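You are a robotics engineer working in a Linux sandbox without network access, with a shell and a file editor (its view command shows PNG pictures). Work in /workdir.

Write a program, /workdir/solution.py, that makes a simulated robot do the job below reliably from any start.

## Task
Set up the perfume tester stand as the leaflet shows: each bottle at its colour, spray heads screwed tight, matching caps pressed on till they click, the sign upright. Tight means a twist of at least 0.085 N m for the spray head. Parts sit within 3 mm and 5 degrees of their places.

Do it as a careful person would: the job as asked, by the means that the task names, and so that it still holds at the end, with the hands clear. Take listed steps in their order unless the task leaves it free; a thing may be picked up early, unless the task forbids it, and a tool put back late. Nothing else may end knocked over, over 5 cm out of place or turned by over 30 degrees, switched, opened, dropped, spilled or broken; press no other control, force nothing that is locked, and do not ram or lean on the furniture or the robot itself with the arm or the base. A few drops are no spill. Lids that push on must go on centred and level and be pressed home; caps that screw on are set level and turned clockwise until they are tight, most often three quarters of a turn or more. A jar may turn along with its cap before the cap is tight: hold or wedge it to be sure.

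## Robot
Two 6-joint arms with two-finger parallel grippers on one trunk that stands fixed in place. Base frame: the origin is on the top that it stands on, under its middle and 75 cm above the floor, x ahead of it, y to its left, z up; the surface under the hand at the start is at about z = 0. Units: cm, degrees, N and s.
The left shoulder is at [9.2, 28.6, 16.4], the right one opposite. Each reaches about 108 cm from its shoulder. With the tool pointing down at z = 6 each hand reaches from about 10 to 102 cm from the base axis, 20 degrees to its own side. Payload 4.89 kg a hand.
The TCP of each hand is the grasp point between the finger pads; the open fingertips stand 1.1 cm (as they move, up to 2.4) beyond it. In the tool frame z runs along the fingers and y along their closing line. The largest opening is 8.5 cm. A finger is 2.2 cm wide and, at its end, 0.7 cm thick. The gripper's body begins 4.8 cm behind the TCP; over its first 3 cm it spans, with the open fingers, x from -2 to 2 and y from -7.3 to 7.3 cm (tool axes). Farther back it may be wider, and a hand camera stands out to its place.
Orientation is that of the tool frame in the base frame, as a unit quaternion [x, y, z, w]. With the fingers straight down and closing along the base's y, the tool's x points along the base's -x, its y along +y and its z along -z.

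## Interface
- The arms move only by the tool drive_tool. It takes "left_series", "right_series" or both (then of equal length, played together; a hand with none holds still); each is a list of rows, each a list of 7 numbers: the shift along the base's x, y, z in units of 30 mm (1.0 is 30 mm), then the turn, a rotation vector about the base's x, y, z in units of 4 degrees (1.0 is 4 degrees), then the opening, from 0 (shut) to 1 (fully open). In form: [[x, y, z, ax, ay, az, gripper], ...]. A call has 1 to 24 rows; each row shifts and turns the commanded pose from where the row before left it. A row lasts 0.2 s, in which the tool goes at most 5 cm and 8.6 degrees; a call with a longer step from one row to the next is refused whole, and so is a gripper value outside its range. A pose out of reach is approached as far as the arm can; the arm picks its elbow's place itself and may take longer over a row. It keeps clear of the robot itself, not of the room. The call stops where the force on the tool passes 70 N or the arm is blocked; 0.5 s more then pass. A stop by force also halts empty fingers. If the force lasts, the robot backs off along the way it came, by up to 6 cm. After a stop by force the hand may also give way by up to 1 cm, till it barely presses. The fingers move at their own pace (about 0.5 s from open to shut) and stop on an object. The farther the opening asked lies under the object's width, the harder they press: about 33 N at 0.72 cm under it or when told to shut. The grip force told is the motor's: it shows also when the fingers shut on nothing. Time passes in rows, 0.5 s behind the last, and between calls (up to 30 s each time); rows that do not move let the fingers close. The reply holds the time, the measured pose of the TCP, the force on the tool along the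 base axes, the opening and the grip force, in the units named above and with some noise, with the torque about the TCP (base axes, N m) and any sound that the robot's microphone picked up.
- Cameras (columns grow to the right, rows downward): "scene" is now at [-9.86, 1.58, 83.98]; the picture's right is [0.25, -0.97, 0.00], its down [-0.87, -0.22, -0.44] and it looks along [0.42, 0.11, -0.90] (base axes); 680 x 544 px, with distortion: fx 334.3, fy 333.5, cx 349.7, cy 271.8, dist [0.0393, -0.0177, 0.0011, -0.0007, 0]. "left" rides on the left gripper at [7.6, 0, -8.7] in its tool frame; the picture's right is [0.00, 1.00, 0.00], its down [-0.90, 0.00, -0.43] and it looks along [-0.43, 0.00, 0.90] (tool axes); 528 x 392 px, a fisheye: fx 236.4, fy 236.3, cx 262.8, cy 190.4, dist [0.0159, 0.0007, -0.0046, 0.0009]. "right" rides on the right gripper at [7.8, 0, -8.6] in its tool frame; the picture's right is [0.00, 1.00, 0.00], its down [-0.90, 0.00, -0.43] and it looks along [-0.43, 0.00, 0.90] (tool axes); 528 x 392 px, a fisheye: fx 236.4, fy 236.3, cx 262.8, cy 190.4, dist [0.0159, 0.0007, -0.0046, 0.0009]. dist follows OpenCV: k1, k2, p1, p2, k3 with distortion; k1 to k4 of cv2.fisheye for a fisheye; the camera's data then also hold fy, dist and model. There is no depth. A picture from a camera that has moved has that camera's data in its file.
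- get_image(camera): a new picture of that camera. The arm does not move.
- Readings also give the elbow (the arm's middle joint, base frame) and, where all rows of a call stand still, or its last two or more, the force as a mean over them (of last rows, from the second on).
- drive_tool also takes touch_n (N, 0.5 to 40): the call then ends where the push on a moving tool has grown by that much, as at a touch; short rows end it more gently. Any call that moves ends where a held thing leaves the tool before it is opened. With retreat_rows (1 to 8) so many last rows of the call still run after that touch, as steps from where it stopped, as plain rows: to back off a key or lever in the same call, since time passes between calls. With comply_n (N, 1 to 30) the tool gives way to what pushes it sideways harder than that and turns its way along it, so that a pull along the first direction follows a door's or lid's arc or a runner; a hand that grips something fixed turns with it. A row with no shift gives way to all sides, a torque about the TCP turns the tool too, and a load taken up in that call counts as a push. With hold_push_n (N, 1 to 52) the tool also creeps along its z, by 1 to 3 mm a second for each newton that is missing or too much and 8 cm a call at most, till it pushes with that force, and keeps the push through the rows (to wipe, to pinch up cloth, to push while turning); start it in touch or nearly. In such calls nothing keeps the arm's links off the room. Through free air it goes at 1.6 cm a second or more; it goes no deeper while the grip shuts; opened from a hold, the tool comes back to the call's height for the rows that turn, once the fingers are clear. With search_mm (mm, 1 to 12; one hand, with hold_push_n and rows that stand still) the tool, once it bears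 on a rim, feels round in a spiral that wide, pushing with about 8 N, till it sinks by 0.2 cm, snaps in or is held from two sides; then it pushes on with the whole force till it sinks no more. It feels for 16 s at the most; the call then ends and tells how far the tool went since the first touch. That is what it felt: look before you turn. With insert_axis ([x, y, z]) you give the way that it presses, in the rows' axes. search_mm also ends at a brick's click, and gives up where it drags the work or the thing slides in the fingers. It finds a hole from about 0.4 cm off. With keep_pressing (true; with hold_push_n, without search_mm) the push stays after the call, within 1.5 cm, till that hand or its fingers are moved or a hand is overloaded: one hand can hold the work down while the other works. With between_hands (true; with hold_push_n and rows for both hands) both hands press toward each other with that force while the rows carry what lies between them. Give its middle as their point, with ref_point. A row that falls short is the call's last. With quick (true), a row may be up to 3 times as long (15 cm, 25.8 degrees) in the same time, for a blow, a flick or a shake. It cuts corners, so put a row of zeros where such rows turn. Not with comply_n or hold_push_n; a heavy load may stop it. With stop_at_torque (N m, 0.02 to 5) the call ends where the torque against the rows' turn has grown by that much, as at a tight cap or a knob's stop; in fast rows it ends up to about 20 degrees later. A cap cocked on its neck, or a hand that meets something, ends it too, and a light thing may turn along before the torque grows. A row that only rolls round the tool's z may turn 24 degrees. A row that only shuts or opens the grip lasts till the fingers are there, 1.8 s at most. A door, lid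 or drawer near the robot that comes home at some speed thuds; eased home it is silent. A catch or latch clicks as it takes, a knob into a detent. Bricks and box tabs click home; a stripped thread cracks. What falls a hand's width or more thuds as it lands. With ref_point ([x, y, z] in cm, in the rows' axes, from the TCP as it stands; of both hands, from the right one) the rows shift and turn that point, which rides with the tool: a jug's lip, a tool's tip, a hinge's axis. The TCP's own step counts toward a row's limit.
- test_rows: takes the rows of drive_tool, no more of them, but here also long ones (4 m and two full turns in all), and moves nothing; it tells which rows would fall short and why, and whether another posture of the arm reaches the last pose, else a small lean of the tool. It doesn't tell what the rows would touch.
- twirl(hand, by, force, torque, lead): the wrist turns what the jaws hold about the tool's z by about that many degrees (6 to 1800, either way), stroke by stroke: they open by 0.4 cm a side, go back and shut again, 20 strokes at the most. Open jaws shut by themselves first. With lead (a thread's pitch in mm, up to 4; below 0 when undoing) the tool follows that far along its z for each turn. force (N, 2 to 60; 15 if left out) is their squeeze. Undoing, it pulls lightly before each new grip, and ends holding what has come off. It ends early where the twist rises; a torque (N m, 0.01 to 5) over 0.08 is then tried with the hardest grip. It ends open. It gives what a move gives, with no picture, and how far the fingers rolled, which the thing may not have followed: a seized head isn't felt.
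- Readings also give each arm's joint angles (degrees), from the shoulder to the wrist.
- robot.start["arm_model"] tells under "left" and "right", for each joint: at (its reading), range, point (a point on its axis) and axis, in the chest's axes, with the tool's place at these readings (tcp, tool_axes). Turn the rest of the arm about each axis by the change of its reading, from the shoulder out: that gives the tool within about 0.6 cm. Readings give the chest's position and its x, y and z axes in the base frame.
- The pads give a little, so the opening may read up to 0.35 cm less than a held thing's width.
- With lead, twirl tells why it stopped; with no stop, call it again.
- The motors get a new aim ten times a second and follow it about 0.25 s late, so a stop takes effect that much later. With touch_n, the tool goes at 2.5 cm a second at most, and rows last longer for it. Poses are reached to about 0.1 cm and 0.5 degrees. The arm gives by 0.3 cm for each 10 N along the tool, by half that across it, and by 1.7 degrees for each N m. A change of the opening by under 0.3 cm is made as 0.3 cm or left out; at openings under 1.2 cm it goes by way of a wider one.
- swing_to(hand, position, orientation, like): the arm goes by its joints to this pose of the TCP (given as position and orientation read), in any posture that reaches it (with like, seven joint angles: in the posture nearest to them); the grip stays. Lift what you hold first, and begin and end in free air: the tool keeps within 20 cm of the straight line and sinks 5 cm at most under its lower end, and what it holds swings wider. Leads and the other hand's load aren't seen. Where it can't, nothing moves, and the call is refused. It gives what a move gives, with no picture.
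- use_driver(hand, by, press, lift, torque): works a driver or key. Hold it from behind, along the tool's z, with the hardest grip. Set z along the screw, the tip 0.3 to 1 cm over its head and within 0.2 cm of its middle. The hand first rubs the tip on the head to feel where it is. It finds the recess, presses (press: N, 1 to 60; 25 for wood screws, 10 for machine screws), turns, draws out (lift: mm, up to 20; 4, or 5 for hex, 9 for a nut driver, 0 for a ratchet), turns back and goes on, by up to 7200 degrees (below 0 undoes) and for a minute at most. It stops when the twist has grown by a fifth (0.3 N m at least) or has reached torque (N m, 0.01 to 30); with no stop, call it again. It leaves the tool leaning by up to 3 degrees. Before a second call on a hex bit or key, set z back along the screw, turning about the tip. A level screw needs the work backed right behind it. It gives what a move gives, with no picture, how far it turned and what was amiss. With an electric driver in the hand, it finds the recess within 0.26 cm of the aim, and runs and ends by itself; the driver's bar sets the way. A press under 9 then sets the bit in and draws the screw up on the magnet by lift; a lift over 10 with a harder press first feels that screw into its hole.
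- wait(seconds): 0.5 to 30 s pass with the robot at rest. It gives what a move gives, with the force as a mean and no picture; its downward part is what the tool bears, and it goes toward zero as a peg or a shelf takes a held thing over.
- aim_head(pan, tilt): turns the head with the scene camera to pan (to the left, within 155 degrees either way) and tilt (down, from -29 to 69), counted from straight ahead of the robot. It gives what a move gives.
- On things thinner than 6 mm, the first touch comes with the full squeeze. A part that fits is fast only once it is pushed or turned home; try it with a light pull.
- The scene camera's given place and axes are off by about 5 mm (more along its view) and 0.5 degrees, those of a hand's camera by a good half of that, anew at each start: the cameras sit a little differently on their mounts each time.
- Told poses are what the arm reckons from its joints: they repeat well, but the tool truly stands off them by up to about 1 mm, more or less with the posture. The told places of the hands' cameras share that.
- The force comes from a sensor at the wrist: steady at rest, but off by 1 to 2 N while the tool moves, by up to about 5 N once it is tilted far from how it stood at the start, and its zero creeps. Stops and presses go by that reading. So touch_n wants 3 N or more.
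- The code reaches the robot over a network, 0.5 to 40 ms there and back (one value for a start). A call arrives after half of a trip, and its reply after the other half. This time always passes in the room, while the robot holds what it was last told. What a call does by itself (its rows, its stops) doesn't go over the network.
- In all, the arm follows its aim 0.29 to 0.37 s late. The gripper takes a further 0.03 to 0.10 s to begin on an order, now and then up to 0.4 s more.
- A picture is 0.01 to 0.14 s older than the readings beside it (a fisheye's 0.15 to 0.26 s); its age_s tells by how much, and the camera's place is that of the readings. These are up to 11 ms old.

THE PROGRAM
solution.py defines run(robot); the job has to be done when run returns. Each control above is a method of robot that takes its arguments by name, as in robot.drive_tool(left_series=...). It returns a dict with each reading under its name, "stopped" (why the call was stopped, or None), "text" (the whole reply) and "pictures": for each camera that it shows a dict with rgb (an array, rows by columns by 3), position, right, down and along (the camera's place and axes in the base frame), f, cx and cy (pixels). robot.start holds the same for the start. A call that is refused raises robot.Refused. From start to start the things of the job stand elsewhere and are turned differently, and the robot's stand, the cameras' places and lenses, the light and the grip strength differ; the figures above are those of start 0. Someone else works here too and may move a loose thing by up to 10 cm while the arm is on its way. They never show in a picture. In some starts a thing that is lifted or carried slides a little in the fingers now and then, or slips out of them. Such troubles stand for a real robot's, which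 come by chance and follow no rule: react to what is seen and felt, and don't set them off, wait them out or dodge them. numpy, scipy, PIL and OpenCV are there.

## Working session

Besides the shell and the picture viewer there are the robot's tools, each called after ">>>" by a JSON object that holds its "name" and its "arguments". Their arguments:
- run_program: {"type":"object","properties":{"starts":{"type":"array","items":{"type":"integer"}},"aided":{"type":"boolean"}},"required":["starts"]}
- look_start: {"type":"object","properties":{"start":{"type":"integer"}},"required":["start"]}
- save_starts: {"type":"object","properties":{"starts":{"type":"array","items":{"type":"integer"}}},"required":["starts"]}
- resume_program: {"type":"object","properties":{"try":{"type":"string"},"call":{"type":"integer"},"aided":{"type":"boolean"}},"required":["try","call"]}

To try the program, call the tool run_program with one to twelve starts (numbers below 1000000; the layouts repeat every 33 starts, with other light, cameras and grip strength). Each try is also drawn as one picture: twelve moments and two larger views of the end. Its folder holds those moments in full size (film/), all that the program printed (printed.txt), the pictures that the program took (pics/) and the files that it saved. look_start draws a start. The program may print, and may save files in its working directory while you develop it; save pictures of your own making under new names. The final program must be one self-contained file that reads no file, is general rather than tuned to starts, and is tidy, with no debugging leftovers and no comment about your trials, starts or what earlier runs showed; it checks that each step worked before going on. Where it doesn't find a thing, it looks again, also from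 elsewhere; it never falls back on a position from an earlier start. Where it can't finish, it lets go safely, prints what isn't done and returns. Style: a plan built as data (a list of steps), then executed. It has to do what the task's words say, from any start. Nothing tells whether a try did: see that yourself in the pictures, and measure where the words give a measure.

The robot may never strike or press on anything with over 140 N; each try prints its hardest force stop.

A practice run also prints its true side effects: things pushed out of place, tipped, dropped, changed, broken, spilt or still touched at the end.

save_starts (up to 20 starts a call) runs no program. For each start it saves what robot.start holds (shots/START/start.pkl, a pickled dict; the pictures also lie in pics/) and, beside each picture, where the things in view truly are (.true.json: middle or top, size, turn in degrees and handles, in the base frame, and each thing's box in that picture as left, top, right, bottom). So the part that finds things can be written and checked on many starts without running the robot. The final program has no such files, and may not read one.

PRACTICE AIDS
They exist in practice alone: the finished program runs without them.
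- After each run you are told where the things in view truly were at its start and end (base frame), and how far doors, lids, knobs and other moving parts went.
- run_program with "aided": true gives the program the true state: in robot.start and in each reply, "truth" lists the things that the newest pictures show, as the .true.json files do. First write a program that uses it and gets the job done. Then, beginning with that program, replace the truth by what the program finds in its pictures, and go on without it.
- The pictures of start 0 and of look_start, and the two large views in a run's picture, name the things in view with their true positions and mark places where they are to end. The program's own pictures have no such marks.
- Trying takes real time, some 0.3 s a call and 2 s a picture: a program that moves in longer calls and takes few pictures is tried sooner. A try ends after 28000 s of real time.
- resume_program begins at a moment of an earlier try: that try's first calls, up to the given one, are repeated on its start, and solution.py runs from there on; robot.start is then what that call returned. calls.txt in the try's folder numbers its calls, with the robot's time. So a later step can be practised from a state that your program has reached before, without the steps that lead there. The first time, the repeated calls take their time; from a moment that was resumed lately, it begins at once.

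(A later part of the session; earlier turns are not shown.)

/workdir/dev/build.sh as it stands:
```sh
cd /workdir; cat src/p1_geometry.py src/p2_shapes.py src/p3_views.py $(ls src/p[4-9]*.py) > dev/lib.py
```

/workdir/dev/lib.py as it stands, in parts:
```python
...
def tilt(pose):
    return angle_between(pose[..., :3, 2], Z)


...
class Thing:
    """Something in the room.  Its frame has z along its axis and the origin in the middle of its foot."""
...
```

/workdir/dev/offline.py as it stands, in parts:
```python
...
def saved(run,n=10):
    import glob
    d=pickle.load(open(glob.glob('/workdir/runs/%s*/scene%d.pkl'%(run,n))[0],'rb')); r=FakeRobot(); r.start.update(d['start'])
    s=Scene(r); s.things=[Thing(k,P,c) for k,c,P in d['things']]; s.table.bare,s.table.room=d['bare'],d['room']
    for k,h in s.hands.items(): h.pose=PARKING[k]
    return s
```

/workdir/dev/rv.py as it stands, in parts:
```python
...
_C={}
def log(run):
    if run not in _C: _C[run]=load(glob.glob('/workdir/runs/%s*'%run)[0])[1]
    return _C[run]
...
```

```bash
cd /workdir; cat src/p3*; sed -n 150,232p src/p2*
```

```text
# ---------------------------------------------------------------------------------- pictures

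HUES = {"pink": (292, 362, 0.12), "yellow": (43, 75, 0.15), "blue": (178, 228, 0.18), "green": (95, 168, 0.15),
        "wood": (12, 43, 0.2), "cloth": (238, 284, 0.2)}
PAINTS = (*HUES, "grey", "white", "dark", "any")
CLOTH_TINT = np.array([0.70, 0.58, 1.0])


def ramp(values, low, high):
    return np.clip((values - low) / (high - low), 0, 1)


def paint_maps(rgb):
    """How well each pixel shows each of PAINTS, with the colour cast taken from the table cloth."""
    hue, saturation, value = cv2.split(cv2.cvtColor(rgb, cv2.COLOR_RGB2HSV))
    cloth = (np.abs(hue - 262) < 24) & (saturation > 0.28) & (value > 0.3) & (value < 0.97)
    if cloth.sum() > 2000:
        gains = CLOTH_TINT / np.median(rgb[cloth] / rgb[cloth][:, 2:], axis=0)
        gains = (gains / gains.max()).astype(np.float32)
        rgb = rgb * (gains + (1 - gains) * rgb ** 8)
    hue, saturation, value = cv2.split(cv2.cvtColor(cv2.GaussianBlur(rgb, (0, 0), 0.6), cv2.COLOR_RGB2HSV))
    lit, glare = ramp(value, 0.08, 0.16), 0.45 * ramp(rgb.min(2), 0.8, 0.95)
    hue -= 11 * (hue < 70) * ramp(rgb[..., 0], 0.9, 0.98) * ramp(-saturation, -0.6, -0.4)  # overexposed wood turns yellow
    maps = [ramp((high - low) / 2 - np.abs((hue - (high + low) / 2 + 180) % 360 - 180), -3, 3)
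            * ramp(saturation, pale, pale + 0.12) * lit for low, high, pale in HUES.values()]
    maps[:len(COLOURS)] = np.maximum(maps[:len(COLOURS)], glare)
    return np.array(maps + [ramp(-saturation, -0.32, -0.14) * lit, 2 * rgb.min(2), -2 * rgb.max(2), 0 * hue])


def nudge(values):
    """The pose that shifts by the first three values and turns by the last three."""
    pose = shift(values[:3])
    pose[:3, :3] = Rotation.from_rotvec(values[3:], degrees=True).as_matrix()
    return pose


def sample(image, pixels, method=cv2.INTER_LINEAR):
    return cv2.remap(image, pixels.astype(np.float32), None, method, borderMode=cv2.BORDER_REPLICATE)


class View:
    """A picture of a hand's fisheye camera.  The hand's mount corrects the camera's told pose."""

    def __init__(self, picture, hand, close):
        self.hand, self.close, self.told = hand, close, shift(picture["position"])
        self.told[:3, :3] = np.column_stack([picture["right"], picture["down"], picture["along"]])
        self.focal, self.middle = np.array([picture["f"], picture["fy"]]), np.array([picture["cx"], picture["cy"]])
        self.lens = [*picture["dist"][::-1], 1]
        self.rgb = picture["rgb"].astype(np.float32) / 255
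        self.paints = paint_maps(self.rgb)
        self.clear = self.clear_of_gripper()

    @property
    def pose(self):
        return self.told @ nudge(self.hand.mount)

    def project(self, points, pose=None):
        local = to_local(self.pose if pose is None else pose, points)
        off_axis = np.hypot(local[..., :1], local[..., 1:2]) + 1e-9
        angle = np.arctan2(off_axis, local[..., 2:])
        bent = angle * np.polyval(self.lens, np.minimum(angle, 1.2) ** 2)
        return self.middle + self.focal * local[..., :2] * bent / off_axis

    def clear_of_gripper(self):
        """The pixels inside the lens's circle that the gripper doesn't cover."""
        balls = gripper_balls(round(self.hand.width, 1))
        centres = to_world(self.hand.pose, balls[:, :3])
        ahead = to_local(self.pose, centres)[:, 2] > 2.5
        sizes = self.focal[0] * np.maximum(balls[:, 3], 0.1) / np.linalg.norm(centres - self.pose[:3, 3], axis=1)
        covered, clear = np.zeros((2, *self.rgb.shape[:2]), np.uint8)
        for pixel, size in zip(self.project(centres[ahead]), sizes[ahead]):
            cv2.circle(covered, pixel.round().astype(int), int(size) + 2, 1, -1)
        cv2.circle(clear, self.middle.astype(int), int(1.06 * self.focal[0]), 1, -1)
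        clear[cv2.morphologyEx(np.maximum.accumulate(covered), cv2.MORPH_CLOSE, np.ones((13, 13))) > 0] = 0
        return cv2.erode(clear, np.ones((5, 5)), borderValue=0) > 0

    def cover(self, thing):
        """Leaves out the pixels of a thing that rides with the hand."""
        outline = cv2.convexHull(self.project(to_world(thing.pose, hull_points(thing.kind))).astype(np.int32))
        self.clear &= cv2.fillConvexPoly(np.zeros(self.clear.shape, np.uint8), outline, 1) == 0

    def shows(self, points, things, held=False, grow=0.1):
        """Which points are in the picture with none of the things in front, and at which pixels."""
        pose = self.pose
        pixels, eye = self.project(points, pose), pose[:3, 3]
        columns, rows = np.clip(pixels.round(), 0, np.array(self.clear.shape[::-1]) - 1).astype(int).T
        shown = self.clear[rows, columns] | held
        sight = points[shown] - eye
        ways, lengths = unit(sight), np.linalg.norm(sight, axis=1)
        shown[shown] = np.all([thing.depth(eye, ways, grow) > lengths - 0.5 for thing in things], axis=0)
        return shown, rows, columns

    def edges(self, thing, others, reach):
        """Looks for the thing's edges up to so many pixels from where they should be.

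        Gives the samples' points in the thing's frame, their normals in the picture, and how far
        along these an edge of the right paint lies (NaN where there is none).  From close by, any
        edge counts a little for a load, a shiny head or the sign, which may all show against their own paint.
        """
        pose, shape = self.pose, thing.shape
        eye = to_local(thing.pose, pose[:3, 3])
        chosen, local, outward, crease = shape.outline(eye)
        keep = self.shows(to_world(thing.pose, local), [other for other in others if other is not thing], thing.held)[0]
        keep &= shape.depth(eye, unit(local - eye), -0.1) > np.linalg.norm(local - eye, axis=1) - 0.1
        chosen, local, outward, crease = chosen[keep], local[keep], outward[keep], crease[keep]
        if len(local) < 2:
            return np.zeros((0, 3)), np.zeros((0, 2)), np.zeros(0)
        pixels, ahead, outside = self.project(to_world(thing.pose, local + 0.02 * np.array(
            [0 * local, shape.tangents[chosen], outward])).reshape(3, -1, 3), pose)
        normals = unit(ahead - pixels)[:, ::-1] * (1, -1)
        normals *= np.sign(((outside - pixels) * normals).sum(1))[:, None]
        steps = np.arange(-reach - 2, reach + 2.1, 0.5)
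        probes = pixels[:, None] + normals[:, None] * steps[:, None]
        colours = sample(self.rgb, probes, cv2.INTER_CUBIC)
        contrast = np.linalg.norm(colours[:, 2:] - colours[:, :-2], axis=2)
        before, peak, after = contrast[:, 2:-4], contrast[:, 3:-3], contrast[:, 4:-2]
        numbers = thing.paint_numbers(chosen)
        paint = sample(self.paints.reshape(-1, self.paints.shape[2]), probes + np.outer(numbers, (0, len(self.rgb)))[:, None])
        leaves = np.maximum(ramp(paint[:, 1:-7] - paint[:, 7:-1], 0.05, 0.4), 0.35 * (self.close and (thing.held or thing.kind in ("head", "sign"))))
        leaves[crease | (numbers == PAINTS.index("any"))] = 1
        merit = np.sqrt(peak) * leaves * (peak >= before) * (peak > after) * (peak > 0.03) / (1 + (steps[4:-4] / reach) ** 2)
        best = np.arange(len(local)), merit.argmax(1)
        offsets = steps[4:-4][best[1]] + 0.25 * (before - after)[best] / (before - 2 * peak + after - 1e-9)[best]
        return local, normals, np.where(merit[best] > 0, offsets, np.nan)

    def support(self, thing, others):
        """For each edge sample in view, how well the picture bears it out (0 to 1)."""
        return np.nan_to_num(np.exp(-(self.edges(thing, others, 2)[2] / 1.1) ** 2))


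# ---------------------------------------------------------------------------------- fitting

FREE = (1, 1, 1, 15, 15, 15)
SLIDING = (1, 1, 0, 0, 0, 15)
RESTING = (1, 1, 0.05, 1, 1, 15)
IN_GRIP = (0.08, 0.05, 0.15, 0.2, 1, 0.5)
EDGE_ON = (0, 0.05, 0, 0.4, 0, 0.5)
IN_SLOT = (0.03, 0.03, 0, 0.2, 0.2, 0.2)
MOUNT = (0.4, 0.4, 0.6, 0.4, 0.4, 0.4)


def fit(views, things, others, spread, reaches=(5, 3, 2), axes=None, with_mount=False):
    """Moves the things, and if asked the camera's mount, so that their edges meet those in the views.

    The spread tells how far a thing may be off along and about the given axes (the base's by default).
    """
    hand, others = views[0].hand, [*others, *(thing for thing in things if thing not in others)]
    frames = [shift(thing.centre) for thing in things]
    for frame in frames:
        frame[:3, :3] = np.eye(3) if axes is None else axes[:3, :3]
    origins, mount = [inverse(frame) @ thing.pose for frame, thing in zip(frames, things)], hand.mount
    scale = np.concatenate([np.multiply(MOUNT, with_mount), np.tile(spread, len(things))])
    basis = np.diag(scale)[scale > 0]

    def apply(state):
        values = (state @ basis).reshape(-1, 6)
        hand.mount = mount + values[0]
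        for thing, frame, origin, value in zip(things, frames, origins, values[1:]):
            thing.pose = frame @ nudge(value) @ origin

    def positions(state):
        apply(state)
        return np.concatenate([(view.project(to_world(thing.pose, local)) * normals).sum(1)
                               for view, thing, local, normals, _ in matches])

    state, trust = np.zeros(len(basis)), 0.2 if views[0].close else 1.0  # errors in one picture are much alike
    for reach in reaches:
        matches = [(view, thing, *view.edges(thing, others, reach)) for view in views for thing in things]
        offsets = np.concatenate([match[-1] for match in matches])
        found = np.isfinite(offsets)
        now = positions(state)
        slopes = np.array([positions(state + 1e-3 * axis) - now for axis in np.eye(len(state))]).T[found] / 1e-3
        offsets, step = offsets[found], 0 * state
        for tolerance in reach * np.array([1, 0.6, 0.4, 0.3, 0.3]):
            weighted = trust * slopes.T / (1 + ((offsets - slopes @ step) / tolerance) ** 2)
            step = np.linalg.solve(weighted @ slopes + np.eye(len(state)), weighted @ offsets - state)
        state = state + step
        apply(state)


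def support(views, thing, others):
    """The share of the thing's edges that the views bear out; few edges in view count against it."""
    shares = np.concatenate([view.support(thing, others) for view in views])
    return shares.sum() / (len(shares) + 8)


def rated_fit(views, guess, others, spread, reaches, axes=None):
    """Fits the guess; gives its support and its pose."""
    fit(views, [guess], others, spread, reaches, axes)
    return support(views, guess, others), guess.pose


        shape.patch(np.array([pocket_x(colour), LABEL_ROW, STAND_TOP]), X * 2.49, Y * 0.89, colour)
    shape.patch(np.array([0, SLOT_ROW, STAND_TOP]), X * 6.05, Y * 0.29, "dark")
    return shape.finished()


def board_shape():
    shape = Shape()
    shape.box((-12.5, -14.5, 0), (12.5, 14.5, BOARD_TOP), "wood")
    shape.box((RACK_ROW - 1.3, -13.5, BOARD_TOP), (RACK_ROW + 1.3, 13.5, RACK_TOP), "any")
    shape.box((HOLDER_ROW - 1.1, HOLDER_MIDDLE - 7, BOARD_TOP), (HOLDER_ROW + 1.1, HOLDER_MIDDLE + 7, HOLDER_TOP), "any")
    for k in range(4):
        shape.ring(np.array([RACK_ROW, (k - 1.5) * RACK_PITCH, RACK_TOP]), 0.41, "dark", flat=True)
    return shape.finished()


def mast_shape():
    shape = Shape()
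    shape.cylinder(0, 10.5, 7.6, "dark")
    shape.box((-14, -5, 0), (1.5, 3.5, 90), "dark")
    return shape.finished()


SHAPES = {"bottle": bottle_shape(), "cap": cap_shape(), "head": head_shape(), "sign": sign_shape(),
          "stand": stand_shape(), "board": board_shape(), "mast": mast_shape()}


@dataclass(eq=False)
class Thing:
    """Something in the room.  Its frame has z along its axis and the origin in the middle of its foot."""
    kind: str
    pose: np.ndarray
    colour: str = None
    held: bool = False
    clicked: bool = False
    screwed: float = 0.0

    @property
    def shape(self):
        return SHAPES[self.kind]

    @property
    def centre(self):
        return to_world(self.pose, self.shape.centre)

    @property
    def axis(self):
        return self.pose[:3, 2]

    def paint_numbers(self, samples):
        return np.array([PAINTS.index(self.colour if name == "own" else name) for name in self.shape.paints[samples]])

    def at(self, pose):
        return Thing(self.kind, pose, self.colour, self.held)

    def distance(self, points):
        return self.shape.distance(to_local(self.pose, points))

    def depth(self, eye, ways, grow):
        depths, sight = np.full(len(ways), np.inf), self.centre - eye
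        near = np.flatnonzero(sight @ sight - (ways @ sight) ** 2 < (self.shape.reach + grow) ** 2)
        if len(near):
            depths[near] = self.shape.depth(to_local(self.pose, eye), ways[near] @ self.pose[:3, :3], grow)
        return depths

    def __str__(self):
        name = "spray head" if self.kind == "head" else self.kind
        return f"{self.colour} {name}" if self.colour else name


@lru_cache
def hull_points(kind):
    """Points on the surface of a part, to keep it clear of other things while it is carried."""
    points = []
    for is_round, centre, half in SHAPES[kind].solids:
        axes = [np.linspace(-1, 1, int(np.ceil(2 * h / 1.3)) + 1) for h in half]
        if is_round:
            grid = [(np.cos(a), np.sin(a), z) for a in np.arange(8) * np.pi / 4 for z in axes[2]]
        else:
            grid = [p for p in product(*axes) if np.abs(p).max() == 1]
        points.append(centre + half * np.array(grid))
    return np.concatenate(points)
```

```bash
cd /workdir; grep -A2 "bottle.*g\[-\?0.8 " runs/*/trace.txt | cut -c1-170 | head -40; echo; grep -B1 -A1 "left the tool" runs/*/trace.txt | grep -v "^--" | cut -c6-150 | head -70
```

```text
runs/018_start67/trace.txt:  take left blue bottle(31.55,12.24,4.61|0) lean 1/0 w3.6 o5.0 g[-0.8  0.   6.4]
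runs/018_start67/trace.txt-   v18 grip blue bottle d [0.03 0.12 0.04] [ 0.  -0.1  0.2] s0.59 err [ 0.04 -0.28 -0.1 ]
runs/018_start67/trace.txt-   v18 stand d [ 0.03 -0.02  0.  ] 0.1 s0.87 err [ 0.14 -0.09  0.  ]
--
runs/018_start68/trace.txt:  take left green bottle(30.91,30.90,4.60|0) lean 0/0 w3.6 o4.7 g[-0.8  0.   6.4]
runs/018_start68/trace.txt-   v21 grip green bottle d [-0.1  -0.06  0.09] [-0.   0.2 -0.1] s0.71 err [-0.2  -0.05  0.02]
runs/018_start68/trace.txt-   v21 stand d [-0.01  0.03  0.  ] 0.1 s0.84 err [-0.18 -0.08  0.  ]
--
runs/022_start101/trace.txt:  take left green bottle(30.82,30.90,4.60|0) lean 0/0 w3.6 o4.7 g[-0.8  0.   6.4]
runs/022_start101/trace.txt-   . 226.4 {} z12.27 F [0.1, -0.1, -0.4] row 7 (left): the held thing left the tool; the commanded po
runs/022_start101/trace.txt-seat the green bottle: the green bottle slipped out of the fingers
--
runs/022_start101/trace.txt:  take left green bottle(30.44,30.42,4.60|0) lean 0/0 w3.6 o5.0 g[-0.8  0.   6.4]
runs/022_start101/trace.txt-   . 259.0 {} z19.80 F [0.3, -0.1, -0.4] row 3 (left): the held thing left the tool; the commanded po
runs/022_start101/trace.txt-seat the green bottle: the green bottle shifted in the fingers

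017_start9/trace.txt-  take left spray head(34.87,7.96,1.18|90) lean 0/90 w3.0
017_start9/trace.txt:   . 303.6 {} z4.18 F [-1.1, -0.2, 0.7] row 1 (left): the held thing left the tool; the commanded po
017_start9/trace.txt-seat the yellow spray head: the fingers shut to 1.7 cm on the spray head
017_start9/trace.txt-  take left spray head(35.07,7.89,1.24|89) lean 1/90 w3.0
017_start9/trace.txt:   . 353.4 {} z8.43 F [-0.8, 0.2, 0.1] row 6 (left): the held thing left the tool; the commanded po
017_start9/trace.txt-seat the yellow spray head: the spray head slipped out of the fingers
017_start9/trace.txt-seat the blue spray head: the fingers shut to 1.7 cm on the spray head
017_start9/trace.txt:   . 618.5 {} z30.53 F [-0.2, -0.7, -1.0] heard: thud row 10 (right): the held thing left the tool; the commanded  thud
017_start9/trace.txt-seat the blue spray head: the sign slipped out of the fingers
018_start23/trace.txt-  take left spray head(31.68,12.55,1.98|90) lean 0/90 w3.0 o4.4 g[-1.4  1.9  6.1]
018_start23/trace.txt:   . 503.0 {} z8.44 F [0.2, -0.4, -0.3] row 6 (left): the held thing left the tool; the commanded po
018_start23/trace.txt-seat the blue spray head: the spray head slipped out of the fingers
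022_start101/trace.txt-  take left green bottle(30.82,30.90,4.60|0) lean 0/0 w3.6 o4.7 g[-0.8  0.   6.4]
022_start101/trace.txt:   . 226.4 {} z12.27 F [0.1, -0.1, -0.4] row 7 (left): the held thing left the tool; the commanded po
022_start101/trace.txt-seat the green bottle: the green bottle slipped out of the fingers
022_start101/trace.txt-  take left green bottle(30.44,30.42,4.60|0) lean 0/0 w3.6 o5.0 g[-0.8  0.   6.4]
022_start101/trace.txt:   . 259.0 {} z19.80 F [0.3, -0.1, -0.4] row 3 (left): the held thing left the tool; the commanded po
022_start101/trace.txt-seat the green bottle: the green bottle shifted in the fingers
022_start101/trace.txt-  take left spray head(37.44,14.67,1.99|89) lean 0/90 w3.0 o4.4 g[1.4 1.9 6.1]
022_start101/trace.txt:   . 648.3 {} z8.92 F [0.2, -0.2, -1.4] row 7 (left): the held thing left the tool; the commanded po
022_start101/trace.txt-seat the blue spray head: the spray head slipped out of the fingers
022_start119/trace.txt-  take left pink bottle(27.53,20.32,4.61|0) lean 0/0 w3.6 o5.0 g[-0.   0.   6.4]
022_start119/trace.txt:   . 82.0 {} z16.82 F [0.2, 0.0, -0.3] row 3 (left): the held thing left the tool; the commanded po
022_start119/trace.txt-seat the pink bottle: the pink bottle slipped out of the fingers
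022_start131/trace.txt-  take left spray head(38.61,13.84,1.98|90) lean 0/90 w3.0 o4.4 g[-1.4  1.9  6.1]
022_start131/trace.txt:   . 313.8 {} z8.40 F [0.1, 0.5, -0.9] row 6 (left): the held thing left the tool; the commanded po
022_start131/trace.txt-seat the yellow spray head: the spray head slipped out of the fingers
```

```bash
cd /workdir; sed -n '/seat the yellow spray head/,$p' runs/022_start113/trace.txt | cut -c1-170 | head -90
```

```text
## seat the yellow spray head t278/w455
   v21 spray head d [0.1  0.14 0.  ] 0.3 s0.70 err [ 0.22  0.02 -0.02]
  take left spray head(38.32,2.72,1.18|90) lean 0/90 w2.4 o3.5 g[-1.5  0.   5.3]
   v22 grip spray head d [ 0.01 -0.04  0.03] [0.  0.1 0. ] s0.79 err [0.18 0.13 0.08]
   . 307.2 {'touch_n': 4} z2.74 F [-0.4, -0.5, 0.9] row 6 (left): touch was asked; the commanded pose now lies o
  let go spray head(15.96,-1.99,1.19|90)
   v23 spray head d [-0.15 -0.17 -0.  ] 0.2 s0.78 err [ 0.05 -0.07 -0.02]
  take left spray head(15.85,-2.17,1.18|90) lean 30/60 w2.4 o3.2 g[1.7 0.  6.3]
   v24 grip spray head d [-0.25  0.05  0.18] [ 0.  -0.1  0.1] s0.56 err [-0.05  0.21 -0.31]
   v24 stand d [ 0.   -0.09  0.  ] 0.1 s0.82 err [ 0.1 -0.1  0. ]
   . 344.5 {'touch_n': 5} z15.09 F [0.2, -1.1, -0.6] row 9 (left): touch was asked; the commanded pose now lies o
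   . 357.3 {'hold_push_n': 5, 'search_mm': 3} z10.53 F [-0.3, -0.7, 4.9] the left went: [-0.19, 0.14, -4.57]
   v25 grip spray head d [0.01 0.02 0.02] [ 0. -0.  0.] s0.55 err [-0.14  0.26 -0.25]
   v25 stand d [-0.03  0.01  0.  ] 0.1 s0.82 err [ 0.07 -0.1   0.  ]
   v26 grip spray head d [0.01 0.01 0.03] [-0.  -0.1 -0. ] s0.54 err [-0.11  0.18 -0.29]
   v26 stand d [0.03 0.   0.  ] 0.0 s0.83 err [ 0.09 -0.09  0.  ]
   . 365.0 {'touch_n': 5} z15.10 F [-0.1, -1.4, -0.9] row 9 (left): touch was asked; the commanded pose now lies o
   . 372.8 {'hold_push_n': 5, 'search_mm': 3} z13.73 F [0.5, -1.9, -0.9] the left went: [-0.23, -0.3, -1.37] row 3 (left): it sank and bears again, or is held from two s
   v27 grip spray head d [ 0.   -0.01 -0.  ] [-0.  0. -0.] s0.54 err [-0.14  0.24 -0.29]
   v27 stand d [-0.02  0.01  0.  ] 0.1 s0.82 err [ 0.07 -0.08  0.  ]
   v28 grip spray head d [ 0.    0.01 -0.  ] [-0. -0. -0.] s0.54 err [-0.06  0.23 -0.31]
   v28 stand d [-0.01 -0.03  0.  ] 0.0 s0.82 err [ 0.07 -0.12  0.  ]
   . 379.9 {'touch_n': 5} z15.07 F [0.0, -1.0, -0.8] row 9 (left): touch was asked; the commanded pose now lies o
   . 385.9 {'hold_push_n': 5, 'search_mm': 3} z13.69 F [-0.1, -1.1, -0.3] the left went: [0.3, -0.16, -1.4] row 3 (left): it sank and bears again, or is held from two s
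seat the yellow spray head: the spray head won't go into its place
## surveyed t408/w677 v 36 missing [] sign 1 seated 5
   v36 grip spray head d [ 0.01  0.02 -0.  ] [ 0.  -0.1  0. ] s0.60 err [ 0.14 -0.28 -0.33]
   . 417.9 {'touch_n': 4} z2.97 F [-0.2, 0.7, 1.3] row 7 (left): touch was asked; the commanded pose now lies o
  let go spray head(15.98,-2.02,1.12|90)
## surveyed t441/w719 v 44 missing [] sign 1 seated 5
## seat the yellow spray head t441/w719
   v44 spray head d [ 0.06 -0.1  -0.  ] 0.2 s0.80 err [ 0.08 -0.15 -0.01]
  take left spray head(15.88,-1.95,1.19|90) lean 30/60 w2.4 o3.5 g[1.7 0.  6.3]
   v45 grip spray head d [-0.05  0.05 -0.09] [0.  0.4 0.1] s0.43 err [-0.04  0.   -0.14]
   v45 stand d [ 0.05 -0.09  0.  ] 0.0 s0.80 err [ 0.08 -0.11  0.  ]
   . 478.9 {'touch_n': 5} z10.39 F [-0.3, -1.7, -1.9] row 2 (left): touch was asked; the commanded pose now lies o
   . 483.4 {'hold_push_n': 5, 'search_mm': 3} z9.66 F [0.1, -0.9, -0.9] the left went: [0.02, 0.13, -0.72] row 3 (left): it sank and bears again, or is held from two s
  let go spray head(24.65,-12.54,7.15|0)
## tighten the yellow spray head t487/w783
   v46 stand d [0.02 0.1  0.  ] 0.1 s0.85 err [ 0.1  -0.01  0.  ]
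  take left spray head(24.69,-12.56,7.20|0) lean 0/0 w2.4 o3.6 g[ 0.  -0.   7.3]
  let go spray head(24.69,-12.56,7.21|0)
   . 525.3 twirl z10.40 F [-0.4, 0.9, 0.2] fingers rolled: 360.0 strokes: 4
   . 552.4 twirl z10.07 F [-0.6, 0.3, -0.1] fingers rolled: 295.0 strokes: 4 stopped: the twist at the wrist rose to the torque asked for
## seat the blue spray head t554/w874
   v47 spray head d [0.06 0.12 0.  ] 0.2 s0.70 err [ 0.12  0.07 -0.04]
   . 589.7 {'touch_n': 6} z4.36 F [0.2, -0.7, 1.2] row 11 (left): touch was asked; the commanded pose now lies 
seat the blue spray head: the fingers met something on their way to the spray head
## surveyed t610/w944 v 55 missing [] sign 1 seated 6
## seat the blue spray head t610/w944
   v55 spray head d [0.05 0.12 0.  ] 0.1 s0.71 err [ 0.13  0.09 -0.05]
   . 646.9 {'touch_n': 6} z4.40 F [-0.7, 0.1, 1.3] row 11 (left): touch was asked; the commanded pose now lies 
seat the blue spray head: the fingers met something on their way to the spray head
## surveyed t667/w1037 v 63 missing [] sign 1 seated 6
## seat the blue spray head t667/w1037
   v63 spray head d [0.06 0.13 0.  ] 0.2 s0.70 err [ 0.14  0.09 -0.05]
   . 703.0 {'touch_n': 6} z4.37 F [-0.3, 0.1, 0.9] row 12 (left): touch was asked; the commanded pose now lies 
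seat the blue spray head: the fingers met something on their way to the spray head
## surveyed t723/w1114 v 71 missing [] sign 1 seated 6
## seat the blue spray head t723/w1114
   v71 spray head d [0.07 0.13 0.  ] 0.0 s0.64 err [ 0.14  0.1  -0.08]
   . 760.7 {'touch_n': 6} z4.37 F [0.0, -0.3, 1.2] row 11 (left): touch was asked; the commanded pose now lies 
seat the blue spray head: the fingers met something on their way to the spray head
## surveyed t781/w1197 v 79 missing [] sign 1 seated 6
## seat the blue spray head t781/w1197
   v79 spray head d [0.04 0.12 0.  ] 0.1 s0.69 err [ 0.12  0.1  -0.06]
   . 817.5 {'touch_n': 6} z4.42 F [-0.5, 0.2, 1.0] row 11 (left): touch was asked; the commanded pose now lies 
seat the blue spray head: the fingers met something on their way to the spray head
## surveyed t838/w1273 v 87 missing [] sign 1 seated 6
## seat the blue spray head t838/w1273
   v87 spray head d [0.09 0.17 0.  ] 0.2 s0.68 err [ 0.15  0.14 -0.07]
   . 859.4 {'touch_n': 6} z4.41 F [-0.2, 0.4, -0.6] row 11 (left): touch was asked; the commanded pose now lies 
seat the blue spray head: the fingers met something on their way to the spray head
Not done: seat the blue spray head, tighten the blue spray head, seat the green spray head, tighten the green spray head, seat the pink cap, press the pink cap, seat the 
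END t866/w1307
```

```bash
cd /workdir; cat dev/mk.sh dev/short.py; cat src/p1*| sed -n 1,86p | grep -A3 "^def \|^class " | grep "^def\|^class\|\"\"\""; cd dev; python - <<'EOF'
from rv import *
L=log('022_start113')
for n in (23,24,25,26,45): print(n,[(t['centre'],t['tilt'],t['size']) for t in L[n][5] if 'head' in t['name'] and t['centre'][2]>7.5], None if L[n][8] is None else L[n][8][2][:3,2], L[n][2][:3,2])
EOF
python rv.py 022_start113 24 25 45 47:head
```

```text
cd /workdir; sh dev/build.sh; cat dev/lib.py dev/hooks.py $1 > solution.py; python -c "import solution"
PLAN[:]=[s for s in PLAN if s.colour in (None,'pink')]
class Setback(Exception):
    """A move or a check went wrong; the step can be tried again after a new look."""
def unit(vectors):
def shift(*offset):
def turn(axis, degrees):
def turn_about(point, axis, degrees):
def turn_onto(source, target):
    """The shortest turn that takes one direction onto another."""
def inverse(pose):
def to_world(pose, points):
def to_local(pose, points):
def angle_between(a, b):
def turn_between(a, b):
    """The rotation vector, in the base frame, that takes pose a to pose b."""
def tilt(pose):
def heading(vector):
def pointing_down(position, yaw=0.0):
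    """A tool pose with the fingers down; at yaw 0 the camera is on the side of the robot."""
23 [] None [ 0.  0. -1.]
24 [([24.7, -12.7, 14.2], 4, [2.4, 2.4, 7.6])] [ 0.01 -0.    1.  ] [-0.55  0.67 -0.5 ]
25 [([24.6, -12.7, 14.5], 5, [2.4, 2.4, 7.6])] [ 0.   -0.01  1.  ] [-0.56  0.67 -0.49]
26 [([24.8, -12.8, 14.5], 5, [2.4, 2.4, 7.6])] [ 0. -0.  1.] [-0.55  0.67 -0.5 ]
45 [([24.7, -12.6, 14.3], 1, [2.4, 2.4, 7.6])] [0. 0. 1.] [-0.55  0.67 -0.5 ]
```

View /workdir/view/a.png

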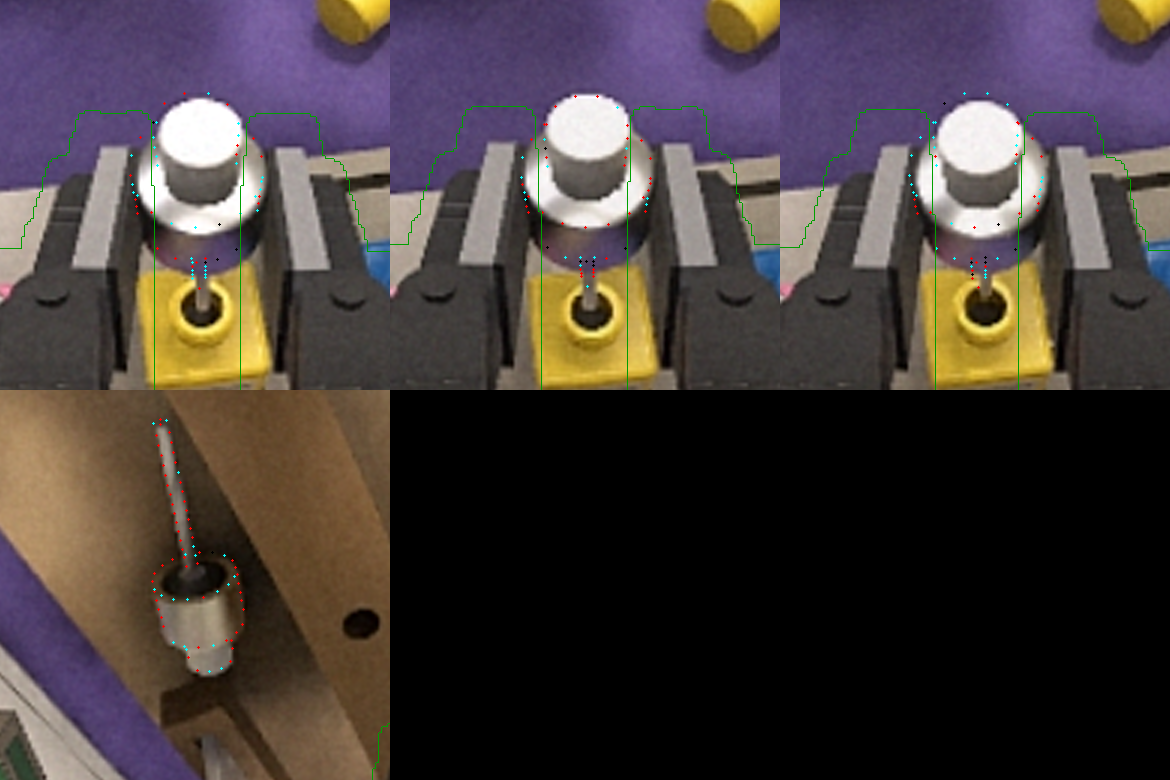

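```bash
cd /workdir/dev; cat > t_tilt.py <<'EOF'
from rv import *
import rv,os,pickle
out=[]
for r in sorted(glob.glob('/workdir/runs/0[12]*_start*')):
    name=os.path.basename(r)
    if int(name[:3])<14 or not os.path.exists(r+'/log.pkl'): continue
    try: L=log(name)
    except Exception as e: continue
    row=[]
    for n,l in enumerate(L):
        if len(l)>8 and l[8] is not None and l[8][0]=='head' and l[5] and tilt(l[8][2])<20:
            c=Thing('head',l[8][2]).centre
            T=[t for t in l[5] if 'head' in t['name'] and np.linalg.norm(np.array(t['centre'])-c)<1.5]
            if T and c[2]>8 and c[2]<18: row.append('%d:%.0f/%d'%(n,180-tilt(l[2]),T[0]['tilt'])); out.append((name,n,l,T[0]))
    print(name,*row); rv._C.clear()
pickle.dump(out,open('heads_in_grip.pkl','wb'))
EOF
python t_tilt.py; ls -la heads_in_grip.pkl
```

```text
017_start0 19:0/1 22:0/0 25:60/0 30:60/1 31:60/1
017_start1 21:0/1 24:0/1 27:0/1 40:60/0
017_start2
017_start4 19:0/0 24:60/1 29:60/1 34:45/0
017_start7 21:0/0 24:0/0 27:60/1 56:60/1 57:60/0
017_start9 19:0/1 40:60/1
018_start12 19:0/1 22:0/0 27:30/1 32:60/0
018_start14 19:0/0
018_start23 21:0/0 26:60/1 39:60/1 44:60/1
018_start67 22:0/0 25:0/0 28:0/0 33:60/1
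018_start68 23:0/0 28:60/1 33:60/0 34:60/0 35:60/8 36:60/7 37:61/10 38:60/8 55:60/1
018_start75 19:0/0 24:30/1 36:60/1 37:60/1
022_start101 43:0/1 48:60/1
022_start102 19:0/0 24:60/1 29:60/0 34:60/1
022_start108 19:0/0 24:60/1
022_start109 23:0/0 28:60/1 33:60/1 46:60/1
022_start110 51:0/1 56:60/0
022_start113 19:0/1 24:60/4 25:61/5 26:60/5 27:60/5 28:60/5 45:60/1
022_start116 23:0/0 26:0/4
022_start119 32:0/0 37:60/1 42:60/0 60:60/1
022_start120 21:60/1 38:60/0 39:60/1 44:60/1 49:45/0 79:60/1
022_start131 19:0/0 32:60/1 53:60/0 70:60/0
-rw-r--r-- 1 agent agent 52028253 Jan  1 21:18 heads_in_grip.pkl
```

```bash
cd /workdir; sed -n '/seat the yellow spray head/,$p' runs/022_start116/trace.txt | cut -c1-170 | head -60; sed -n '/make room/,$p' runs/022_start119/trace.txt | cut -c1-170 | grep -n -i "sign" | head -50
```

```text
## seat the yellow spray head t332/w552
   v25 spray head d [-0.03  0.03  0.  ] 0.0 s0.57 err [0.16 0.02 0.03]
  take left spray head(36.66,30.62,5.03|0) lean 0/0 w2.4 o3.5 g[-0.   0.   7.3]
   v26 grip spray head d [ 0.02 -0.03  0.07] [ 0.  -0.1  0. ] s0.47 err [ 0.09 -0.15  0.07]
   v26 stand d [0.01 0.05 0.  ] 0.1 s0.89 err [-0.15 -0.01  0.  ]
  let go spray head(28.69,-6.34,7.27|0)
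## tighten the yellow spray head t370/w608
   v27 stand d [ 0.01 -0.03  0.  ] 0.0 s0.87 err [-0.13 -0.04  0.  ]
  take left spray head(28.67,-6.33,7.20|0) lean 0/0 w2.4 o3.6 g[0.1 0.  7.5]
  let go spray head(28.70,-6.32,7.19|0)
   . 405.4 twirl z10.56 F [0.3, 0.0, -0.2] fingers rolled: 360.0 strokes: 4
   . 440.3 twirl z10.34 F [0.1, 0.3, -0.5] fingers rolled: 331.0 strokes: 5 stopped: the twist at the wrist rose to the torque asked for
## seat the blue spray head t442/w717
   v28 spray head d [ 0.01 -0.05  0.  ] 0.4 s0.73 err [-0.08 -0.09 -0.02]
  take left spray head(35.92,40.21,1.18|90) lean 15/75 w2.4 o3.5 g[1.7 0.  5.8]
seat the blue spray head: the fingers shut to 0.0 cm on the spray head
## surveyed t486/w781 v 36 missing [] sign 1 seated 6
## seat the blue spray head t486/w781
  make room for spray head(37.44,13.54,1.98|90)
seat the blue spray head: there is no room to grasp the spray head
## surveyed t510/w810 v 43 missing [] sign 1 seated 6
## seat the blue spray head t510/w810
  make room for spray head(37.45,13.52,1.98|90)
seat the blue spray head: there is no room to grasp the spray head
## surveyed t528/w831 v 50 missing [] sign 1 seated 6
## seat the blue spray head t528/w831
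  make room for spray head(37.43,13.52,1.98|90)
seat the blue spray head: there is no room to grasp the spray head
## surveyed t547/w854 v 57 missing [] sign 1 seated 6
## seat the blue spray head t547/w854
  make room for spray head(37.44,13.50,1.98|90)
seat the blue spray head: there is no room to grasp the spray head
## surveyed t566/w876 v 64 missing [] sign 1 seated 6
## seat the blue spray head t566/w876
  make room for spray head(37.44,13.50,1.96|90)
seat the blue spray head: there is no room to grasp the spray head
Not done: seat the blue spray head, tighten the blue spray head, seat the green spray head, tighten the green spray head, seat the pink cap, press the pink cap, seat the 
END t571/w882
2:   v47 sign d [ 0.05 -0.42  0.  ] 0.2 s0.71 err [ 0.04 -0.45 -0.05]
3:  take right sign(39.64,31.05,8.25|4) lean 4/0 w0.5 o1.9 g[ 0.   0.  14.4]
8:## surveyed t755/w1179 v 56 missing [] sign 1 seated 7
26:   v58 grip sign d [-0.   -0.02  0.  ] [-0.2  0.  -0.1] s0.59 err [ 0.01 -0.4  -0.05]
37:  let go sign(40.20,31.40,8.39|0)
183:## seat the sign t1112/w1722
185:   v74 sign d [ 0.01 -0.27 -0.  ] 0.6 s0.47 err [-0.49 -0.57  0.09]
190:seat the sign: the fingers met something on their way to the sign
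199:## surveyed t1145/w1756 v 82 missing [] sign 1 seated 12
200:## seat the sign t1145/w1756
201:  make room for sign(40.70,31.67,8.30|5)
202:seat the sign: there is no room to grasp the sign
210:## surveyed t1162/w1774 v 89 missing [] sign 1 seated 12
211:## seat the sign t1162/w1774
212:  make room for sign(40.70,31.66,8.30|5)
213:seat the sign: there is no room to grasp the sign
221:## surveyed t1179/w1793 v 96 missing [] sign 1 seated 12
222:## seat the sign t1179/w1793
223:  make room for sign(40.71,31.68,8.31|5)
224:seat the sign: there is no room to grasp the sign
232:## surveyed t1196/w1812 v 103 missing [] sign 1 seated 12
233:## seat the sign t1196/w1812
234:  make room for sign(40.71,31.69,8.31|5)
235:seat the sign: there is no room to grasp the sign
243:## surveyed t1214/w1831 v 110 missing [] sign 1 seated 12
244:## seat the sign t1214/w1831
245:  make room for sign(40.71,31.68,8.30|5)
246:seat the sign: there is no room to grasp the sign
248:Not done: seat the sign, straighten the sign, check
```

```bash
cd /workdir; sed -n '/make room/,$p' runs/022_start119/trace.txt | cut -c1-200 | sed -n '1,38p;183,200p'; cd dev; python - <<'EOF'
from rv import *
L=log('022_start119')
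for n in (9,47,56,58,59,73,74,80,81): print(n,[(t['centre'],t['tilt'],t['yaw']) for t in L[n][5] if 'sign' in t['name']],[(t['centre']) for t in L[n][5] if 'board' in t['name']])
L=log('022_start116')
for n in (28,29,30,35): print(n,[(t['centre'],t['tilt']) for t in L[n][5] if 'head' in t['name']])
from offline import *
s=saved('022_start116',36)
for t in s.things: print(t,t.centre,t.axis)
EOF
python rv.py 022_start119 47:sign 74:sign; cp ../view/a.png ../view/b.png; python rv.py 022_start116 28:head
```

```text
  make room for spray head(36.28,36.17,1.97|89)
   v47 sign d [ 0.05 -0.42  0.  ] 0.2 s0.71 err [ 0.04 -0.45 -0.05]
  take right sign(39.64,31.05,8.25|4) lean 4/0 w0.5 o1.9 g[ 0.   0.  14.4]
   . 712.9 {'touch_n': 4} z14.36 F [-0.5, 1.0, 0.5] row 9 (right): touch was asked; the commanded pose now lies 
   v48 spray head d [0.04 0.06 0.  ] 0.2 s0.73 err [-0.08  0.03 -0.02]
  take left spray head(36.32,36.23,1.98|89) lean 1/90 w3.0 o5.3 g[0.  2.6 6.1]
seat the green spray head: the fingers shut to 1.7 cm on the spray head
## surveyed t755/w1179 v 56 missing [] sign 1 seated 7
   v56 spray head d [0.01 0.05 0.  ] 0.5 s0.69 err [-0.05  0.   -0.02]
  take left spray head(36.95,36.30,1.98|90) lean 0/90 w3.0 o5.3 g[0.  2.6 6.1]
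   . 778.1 {} z4.67 F [0.1, 0.8, 0.8] stops so far: 1, the hardest at 70 N row 1 (left): the force on the tool passed its limit at 70 N
   . 780.2 {} z9.66 F [-0.6, 0.4, -0.6] stops so far: 1, the hardest at 70 N
   . 781.5 {} z17.18 F [-0.6, 0.5, -0.4] stops so far: 1, the hardest at 70 N
   . 786.5 {} z5.80 F [-0.7, 0.8, 0.6] stops so far: 1, the hardest at 70 N
   v57 grip spray head d [ 0.01 -0.02  0.01] [-0.  -0.   0.1] s0.61 err [-0.03  0.06  0.18]
   . 787.6 {} z5.83 F [-0.3, 0.7, 0.1] stops so far: 1, the hardest at 70 N
   . 789.1 {'touch_n': 4} z4.32 F [-0.2, 0.4, -0.2] stops so far: 1, the hardest at 70 N
   . 791.0 {'touch_n': 4} z3.91 F [-0.6, 0.6, 0.6] stops so far: 1, the hardest at 70 N row 6 (left): touch was asked; the commanded pose now lies o
  let go spray head(16.09,-22.02,1.30|90)
   . 792.1 {} z3.90 F [-0.5, 0.7, 0.3] stops so far: 1, the hardest at 70 N
   . 794.0 {} z9.93 F [-0.3, 0.4, -0.4] stops so far: 1, the hardest at 70 N
   . 795.1 {} z11.52 F [0.3, 0.2, -0.8] stops so far: 1, the hardest at 70 N
   . 800.2 {} z45.89 F [-0.9, -0.2, -0.3] stops so far: 1, the hardest at 70 N
   . 801.9 {} z27.86 F [-0.5, -0.2, -0.2] stops so far: 1, the hardest at 70 N
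   . 806.4 {} z18.65 F [-0.9, 0.1, -0.1] stops so far: 1, the hardest at 70 N
   v58 grip sign d [-0.   -0.02  0.  ] [-0.2  0.  -0.1] s0.59 err [ 0.01 -0.4  -0.05]
   v58 board d [0.11 0.03 0.  ] 0.0 s0.79 err [ 0.08 -0.04  0.  ]
   . 807.6 {} z18.70 F [-0.9, -0.3, -0.3] stops so far: 1, the hardest at 70 N
   . 808.7 {} z18.68 F [-1.6, -0.6, 0.0] stops so far: 1, the hardest at 70 N
   . 811.1 {'touch_n': 4} z16.97 F [-0.6, 0.7, 1.0] stops so far: 1, the hardest at 70 N row 9 (right): touch was asked; the commanded pose now lies 
   . 813.0 {'hold_push_n': 12} z16.96 F [-1.4, -1.7, 10.2] stops so far: 1, the hardest at 70 N
   . 813.9 {} z16.95 F [0.2, -0.4, 5.5] stops so far: 1, the hardest at 70 N
   . 815.4 {} z17.44 F [-0.8, -0.4, -0.4] stops so far: 1, the hardest at 70 N
   . 819.9 {'touch_n': 10} z16.76 F [-0.5, 0.0, -1.2] stops so far: 1, the hardest at 70 N
   . 821.6 {'touch_n': 8} z16.33 F [-0.1, -0.8, -0.6] stops so far: 1, the hardest at 70 N
   . 823.9 {'touch_n': 8} z15.25 F [-1.1, -5.2, 4.5] stops so far: 1, the hardest at 70 N
  let go sign(40.20,31.40,8.39|0)
   . 825.4 {} z15.25 F [-0.9, -0.3, 0.3] stops so far: 1, the hardest at 70 N
## seat the sign t1112/w1722
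   . 1117.0 {} z20.01 F [-0.6, -0.3, -1.1] stops so far: 1, the hardest at 70 N
   v74 sign d [ 0.01 -0.27 -0.  ] 0.6 s0.47 err [-0.49 -0.57  0.09]
   . 1118.7 {} z29.11 F [0.3, 0.5, -1.8] stops so far: 1, the hardest at 70 N
   . 1121.4 {} z20.21 F [-0.3, 0.1, -0.5] stops so far: 1, the hardest at 70 N
   . 1123.2 {'touch_n': 6} z18.17 F [-0.8, -0.4, 1.0] stops so far: 1, the hardest at 70 N row 6 (left): touch was asked; the commanded pose now lies o
   . 1124.5 {} z20.26 F [0.0, 0.4, -0.9] stops so far: 1, the hardest at 70 N
seat the sign: the fingers met something on their way to the sign
   . 1126.0 {} z29.31 F [-0.9, -0.5, -0.8] stops so far: 1, the hardest at 70 N
   . 1129.9 {} z30.56 F [-0.3, 0.0, -1.1] stops so far: 1, the hardest at 70 N
   . 1132.3 {} z30.50 F [-0.6, -0.2, -1.2] stops so far: 1, the hardest at 70 N
   . 1134.7 {} z30.54 F [-0.5, 0.7, -0.8] stops so far: 1, the hardest at 70 N
   . 1137.3 {} z30.48 F [0.2, 0.4, -0.7] stops so far: 1, the hardest at 70 N
   . 1139.5 {} z30.51 F [0.0, -0.1, 0.1] stops so far: 1, the hardest at 70 N
   . 1142.0 {} z30.49 F [-0.5, -0.4, -0.6] stops so far: 1, the hardest at 70 N
   . 1144.8 {} z30.42 F [-0.1, -0.5, -0.2] stops so far: 1, the hardest at 70 N
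## surveyed t1145/w1756 v 82 missing [] sign 1 seated 12
## seat the sign t1145/w1756
9 [([39.6, 31.5, 8.3], 4, -88.0)] [[29.9, 24.1, 2.9]]
47 [([39.6, 31.5, 8.3], 4, -88.0)] [[29.9, 24.1, 2.9]]
56 [([43.1, -23.6, 7.5], 0, -90.0)] [[29.9, 24.1, 2.9]]
58 [([40.1, 31.8, 11.8], 0, -88.0)] [[29.9, 24.1, 2.9]]
59 [([40.7, 31.7, 8.3], 6, -87.0)] []
73 [([40.7, 31.7, 8.3], 6, -87.0)] [[29.9, 24.1, 2.9]]
74 [([40.7, 31.7, 8.3], 6, -87.0)] [[29.9, 24.1, 2.9]]
80 [([40.7, 31.7, 8.3], 6, -87.0)] [[29.9, 24.1, 2.9]]
81 [([40.7, 31.7, 8.3], 6, -87.0)] [[29.9, 24.1, 2.9]]
28 [([36.0, 40.3, 1.2], 89), ([28.8, -6.3, 6.6], 0), ([24.9, -1.2, 6.6], 0), ([37.5, 13.6, 2.0], 89)]
29 [([37.1, 47.5, 1.2], 89), ([28.8, -6.3, 6.6], 0), ([24.9, -1.2, 6.6], 0), ([37.5, 13.6, 2.0], 89)]
30 [([37.1, 47.5, 1.2], 89), ([28.8, -6.3, 6.6], 0), ([24.9, -1.2, 6.6], 0), ([37.5, 13.6, 2.0], 89)]
35 [([37.1, 47.5, 1.2], 89), ([28.8, -6.3, 6.6], 0), ([24.9, -1.2, 6.6], 0), ([37.5, 13.6, 2.0], 89)]
stand [31.57 -8.15  1.8 ] [0. 0. 1.]
board [30.43 23.98  2.9 ] [0. 0. 1.]
sign [40.43 30.98  8.28] [-0.08 -0.    1.  ]
pink bottle [24.78 -1.26  5.  ] [0. 0. 1.]
yellow bottle [28.67 -6.34  5.  ] [0. 0. 1.]
blue bottle [ 32.57 -11.42   5.  ] [0. 0. 1.]
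green bottle [ 36.46 -16.5    5.  ] [0. 0. 1.]
pink cap [21.63 33.97  2.72] [ 0.   -0.01  1.  ]
yellow cap [18.99 13.57  2.71] [ 0. -0.  1.]
blue cap [21.13 42.96  1.57] [0.27 0.96 0.02]
green cap [21.22 20.37  2.7 ] [-0. -0.  1.]
spray head [37.44 13.54  1.98] [-0.07  1.   -0.  ]
spray head [24.78 -1.26  6.6 ] [0. 0. 1.]
spray head [28.67 -6.34  6.6 ] [0. 0. 1.]
spray head [37.44 13.54  1.98] [-0.07  1.    0.  ]
```

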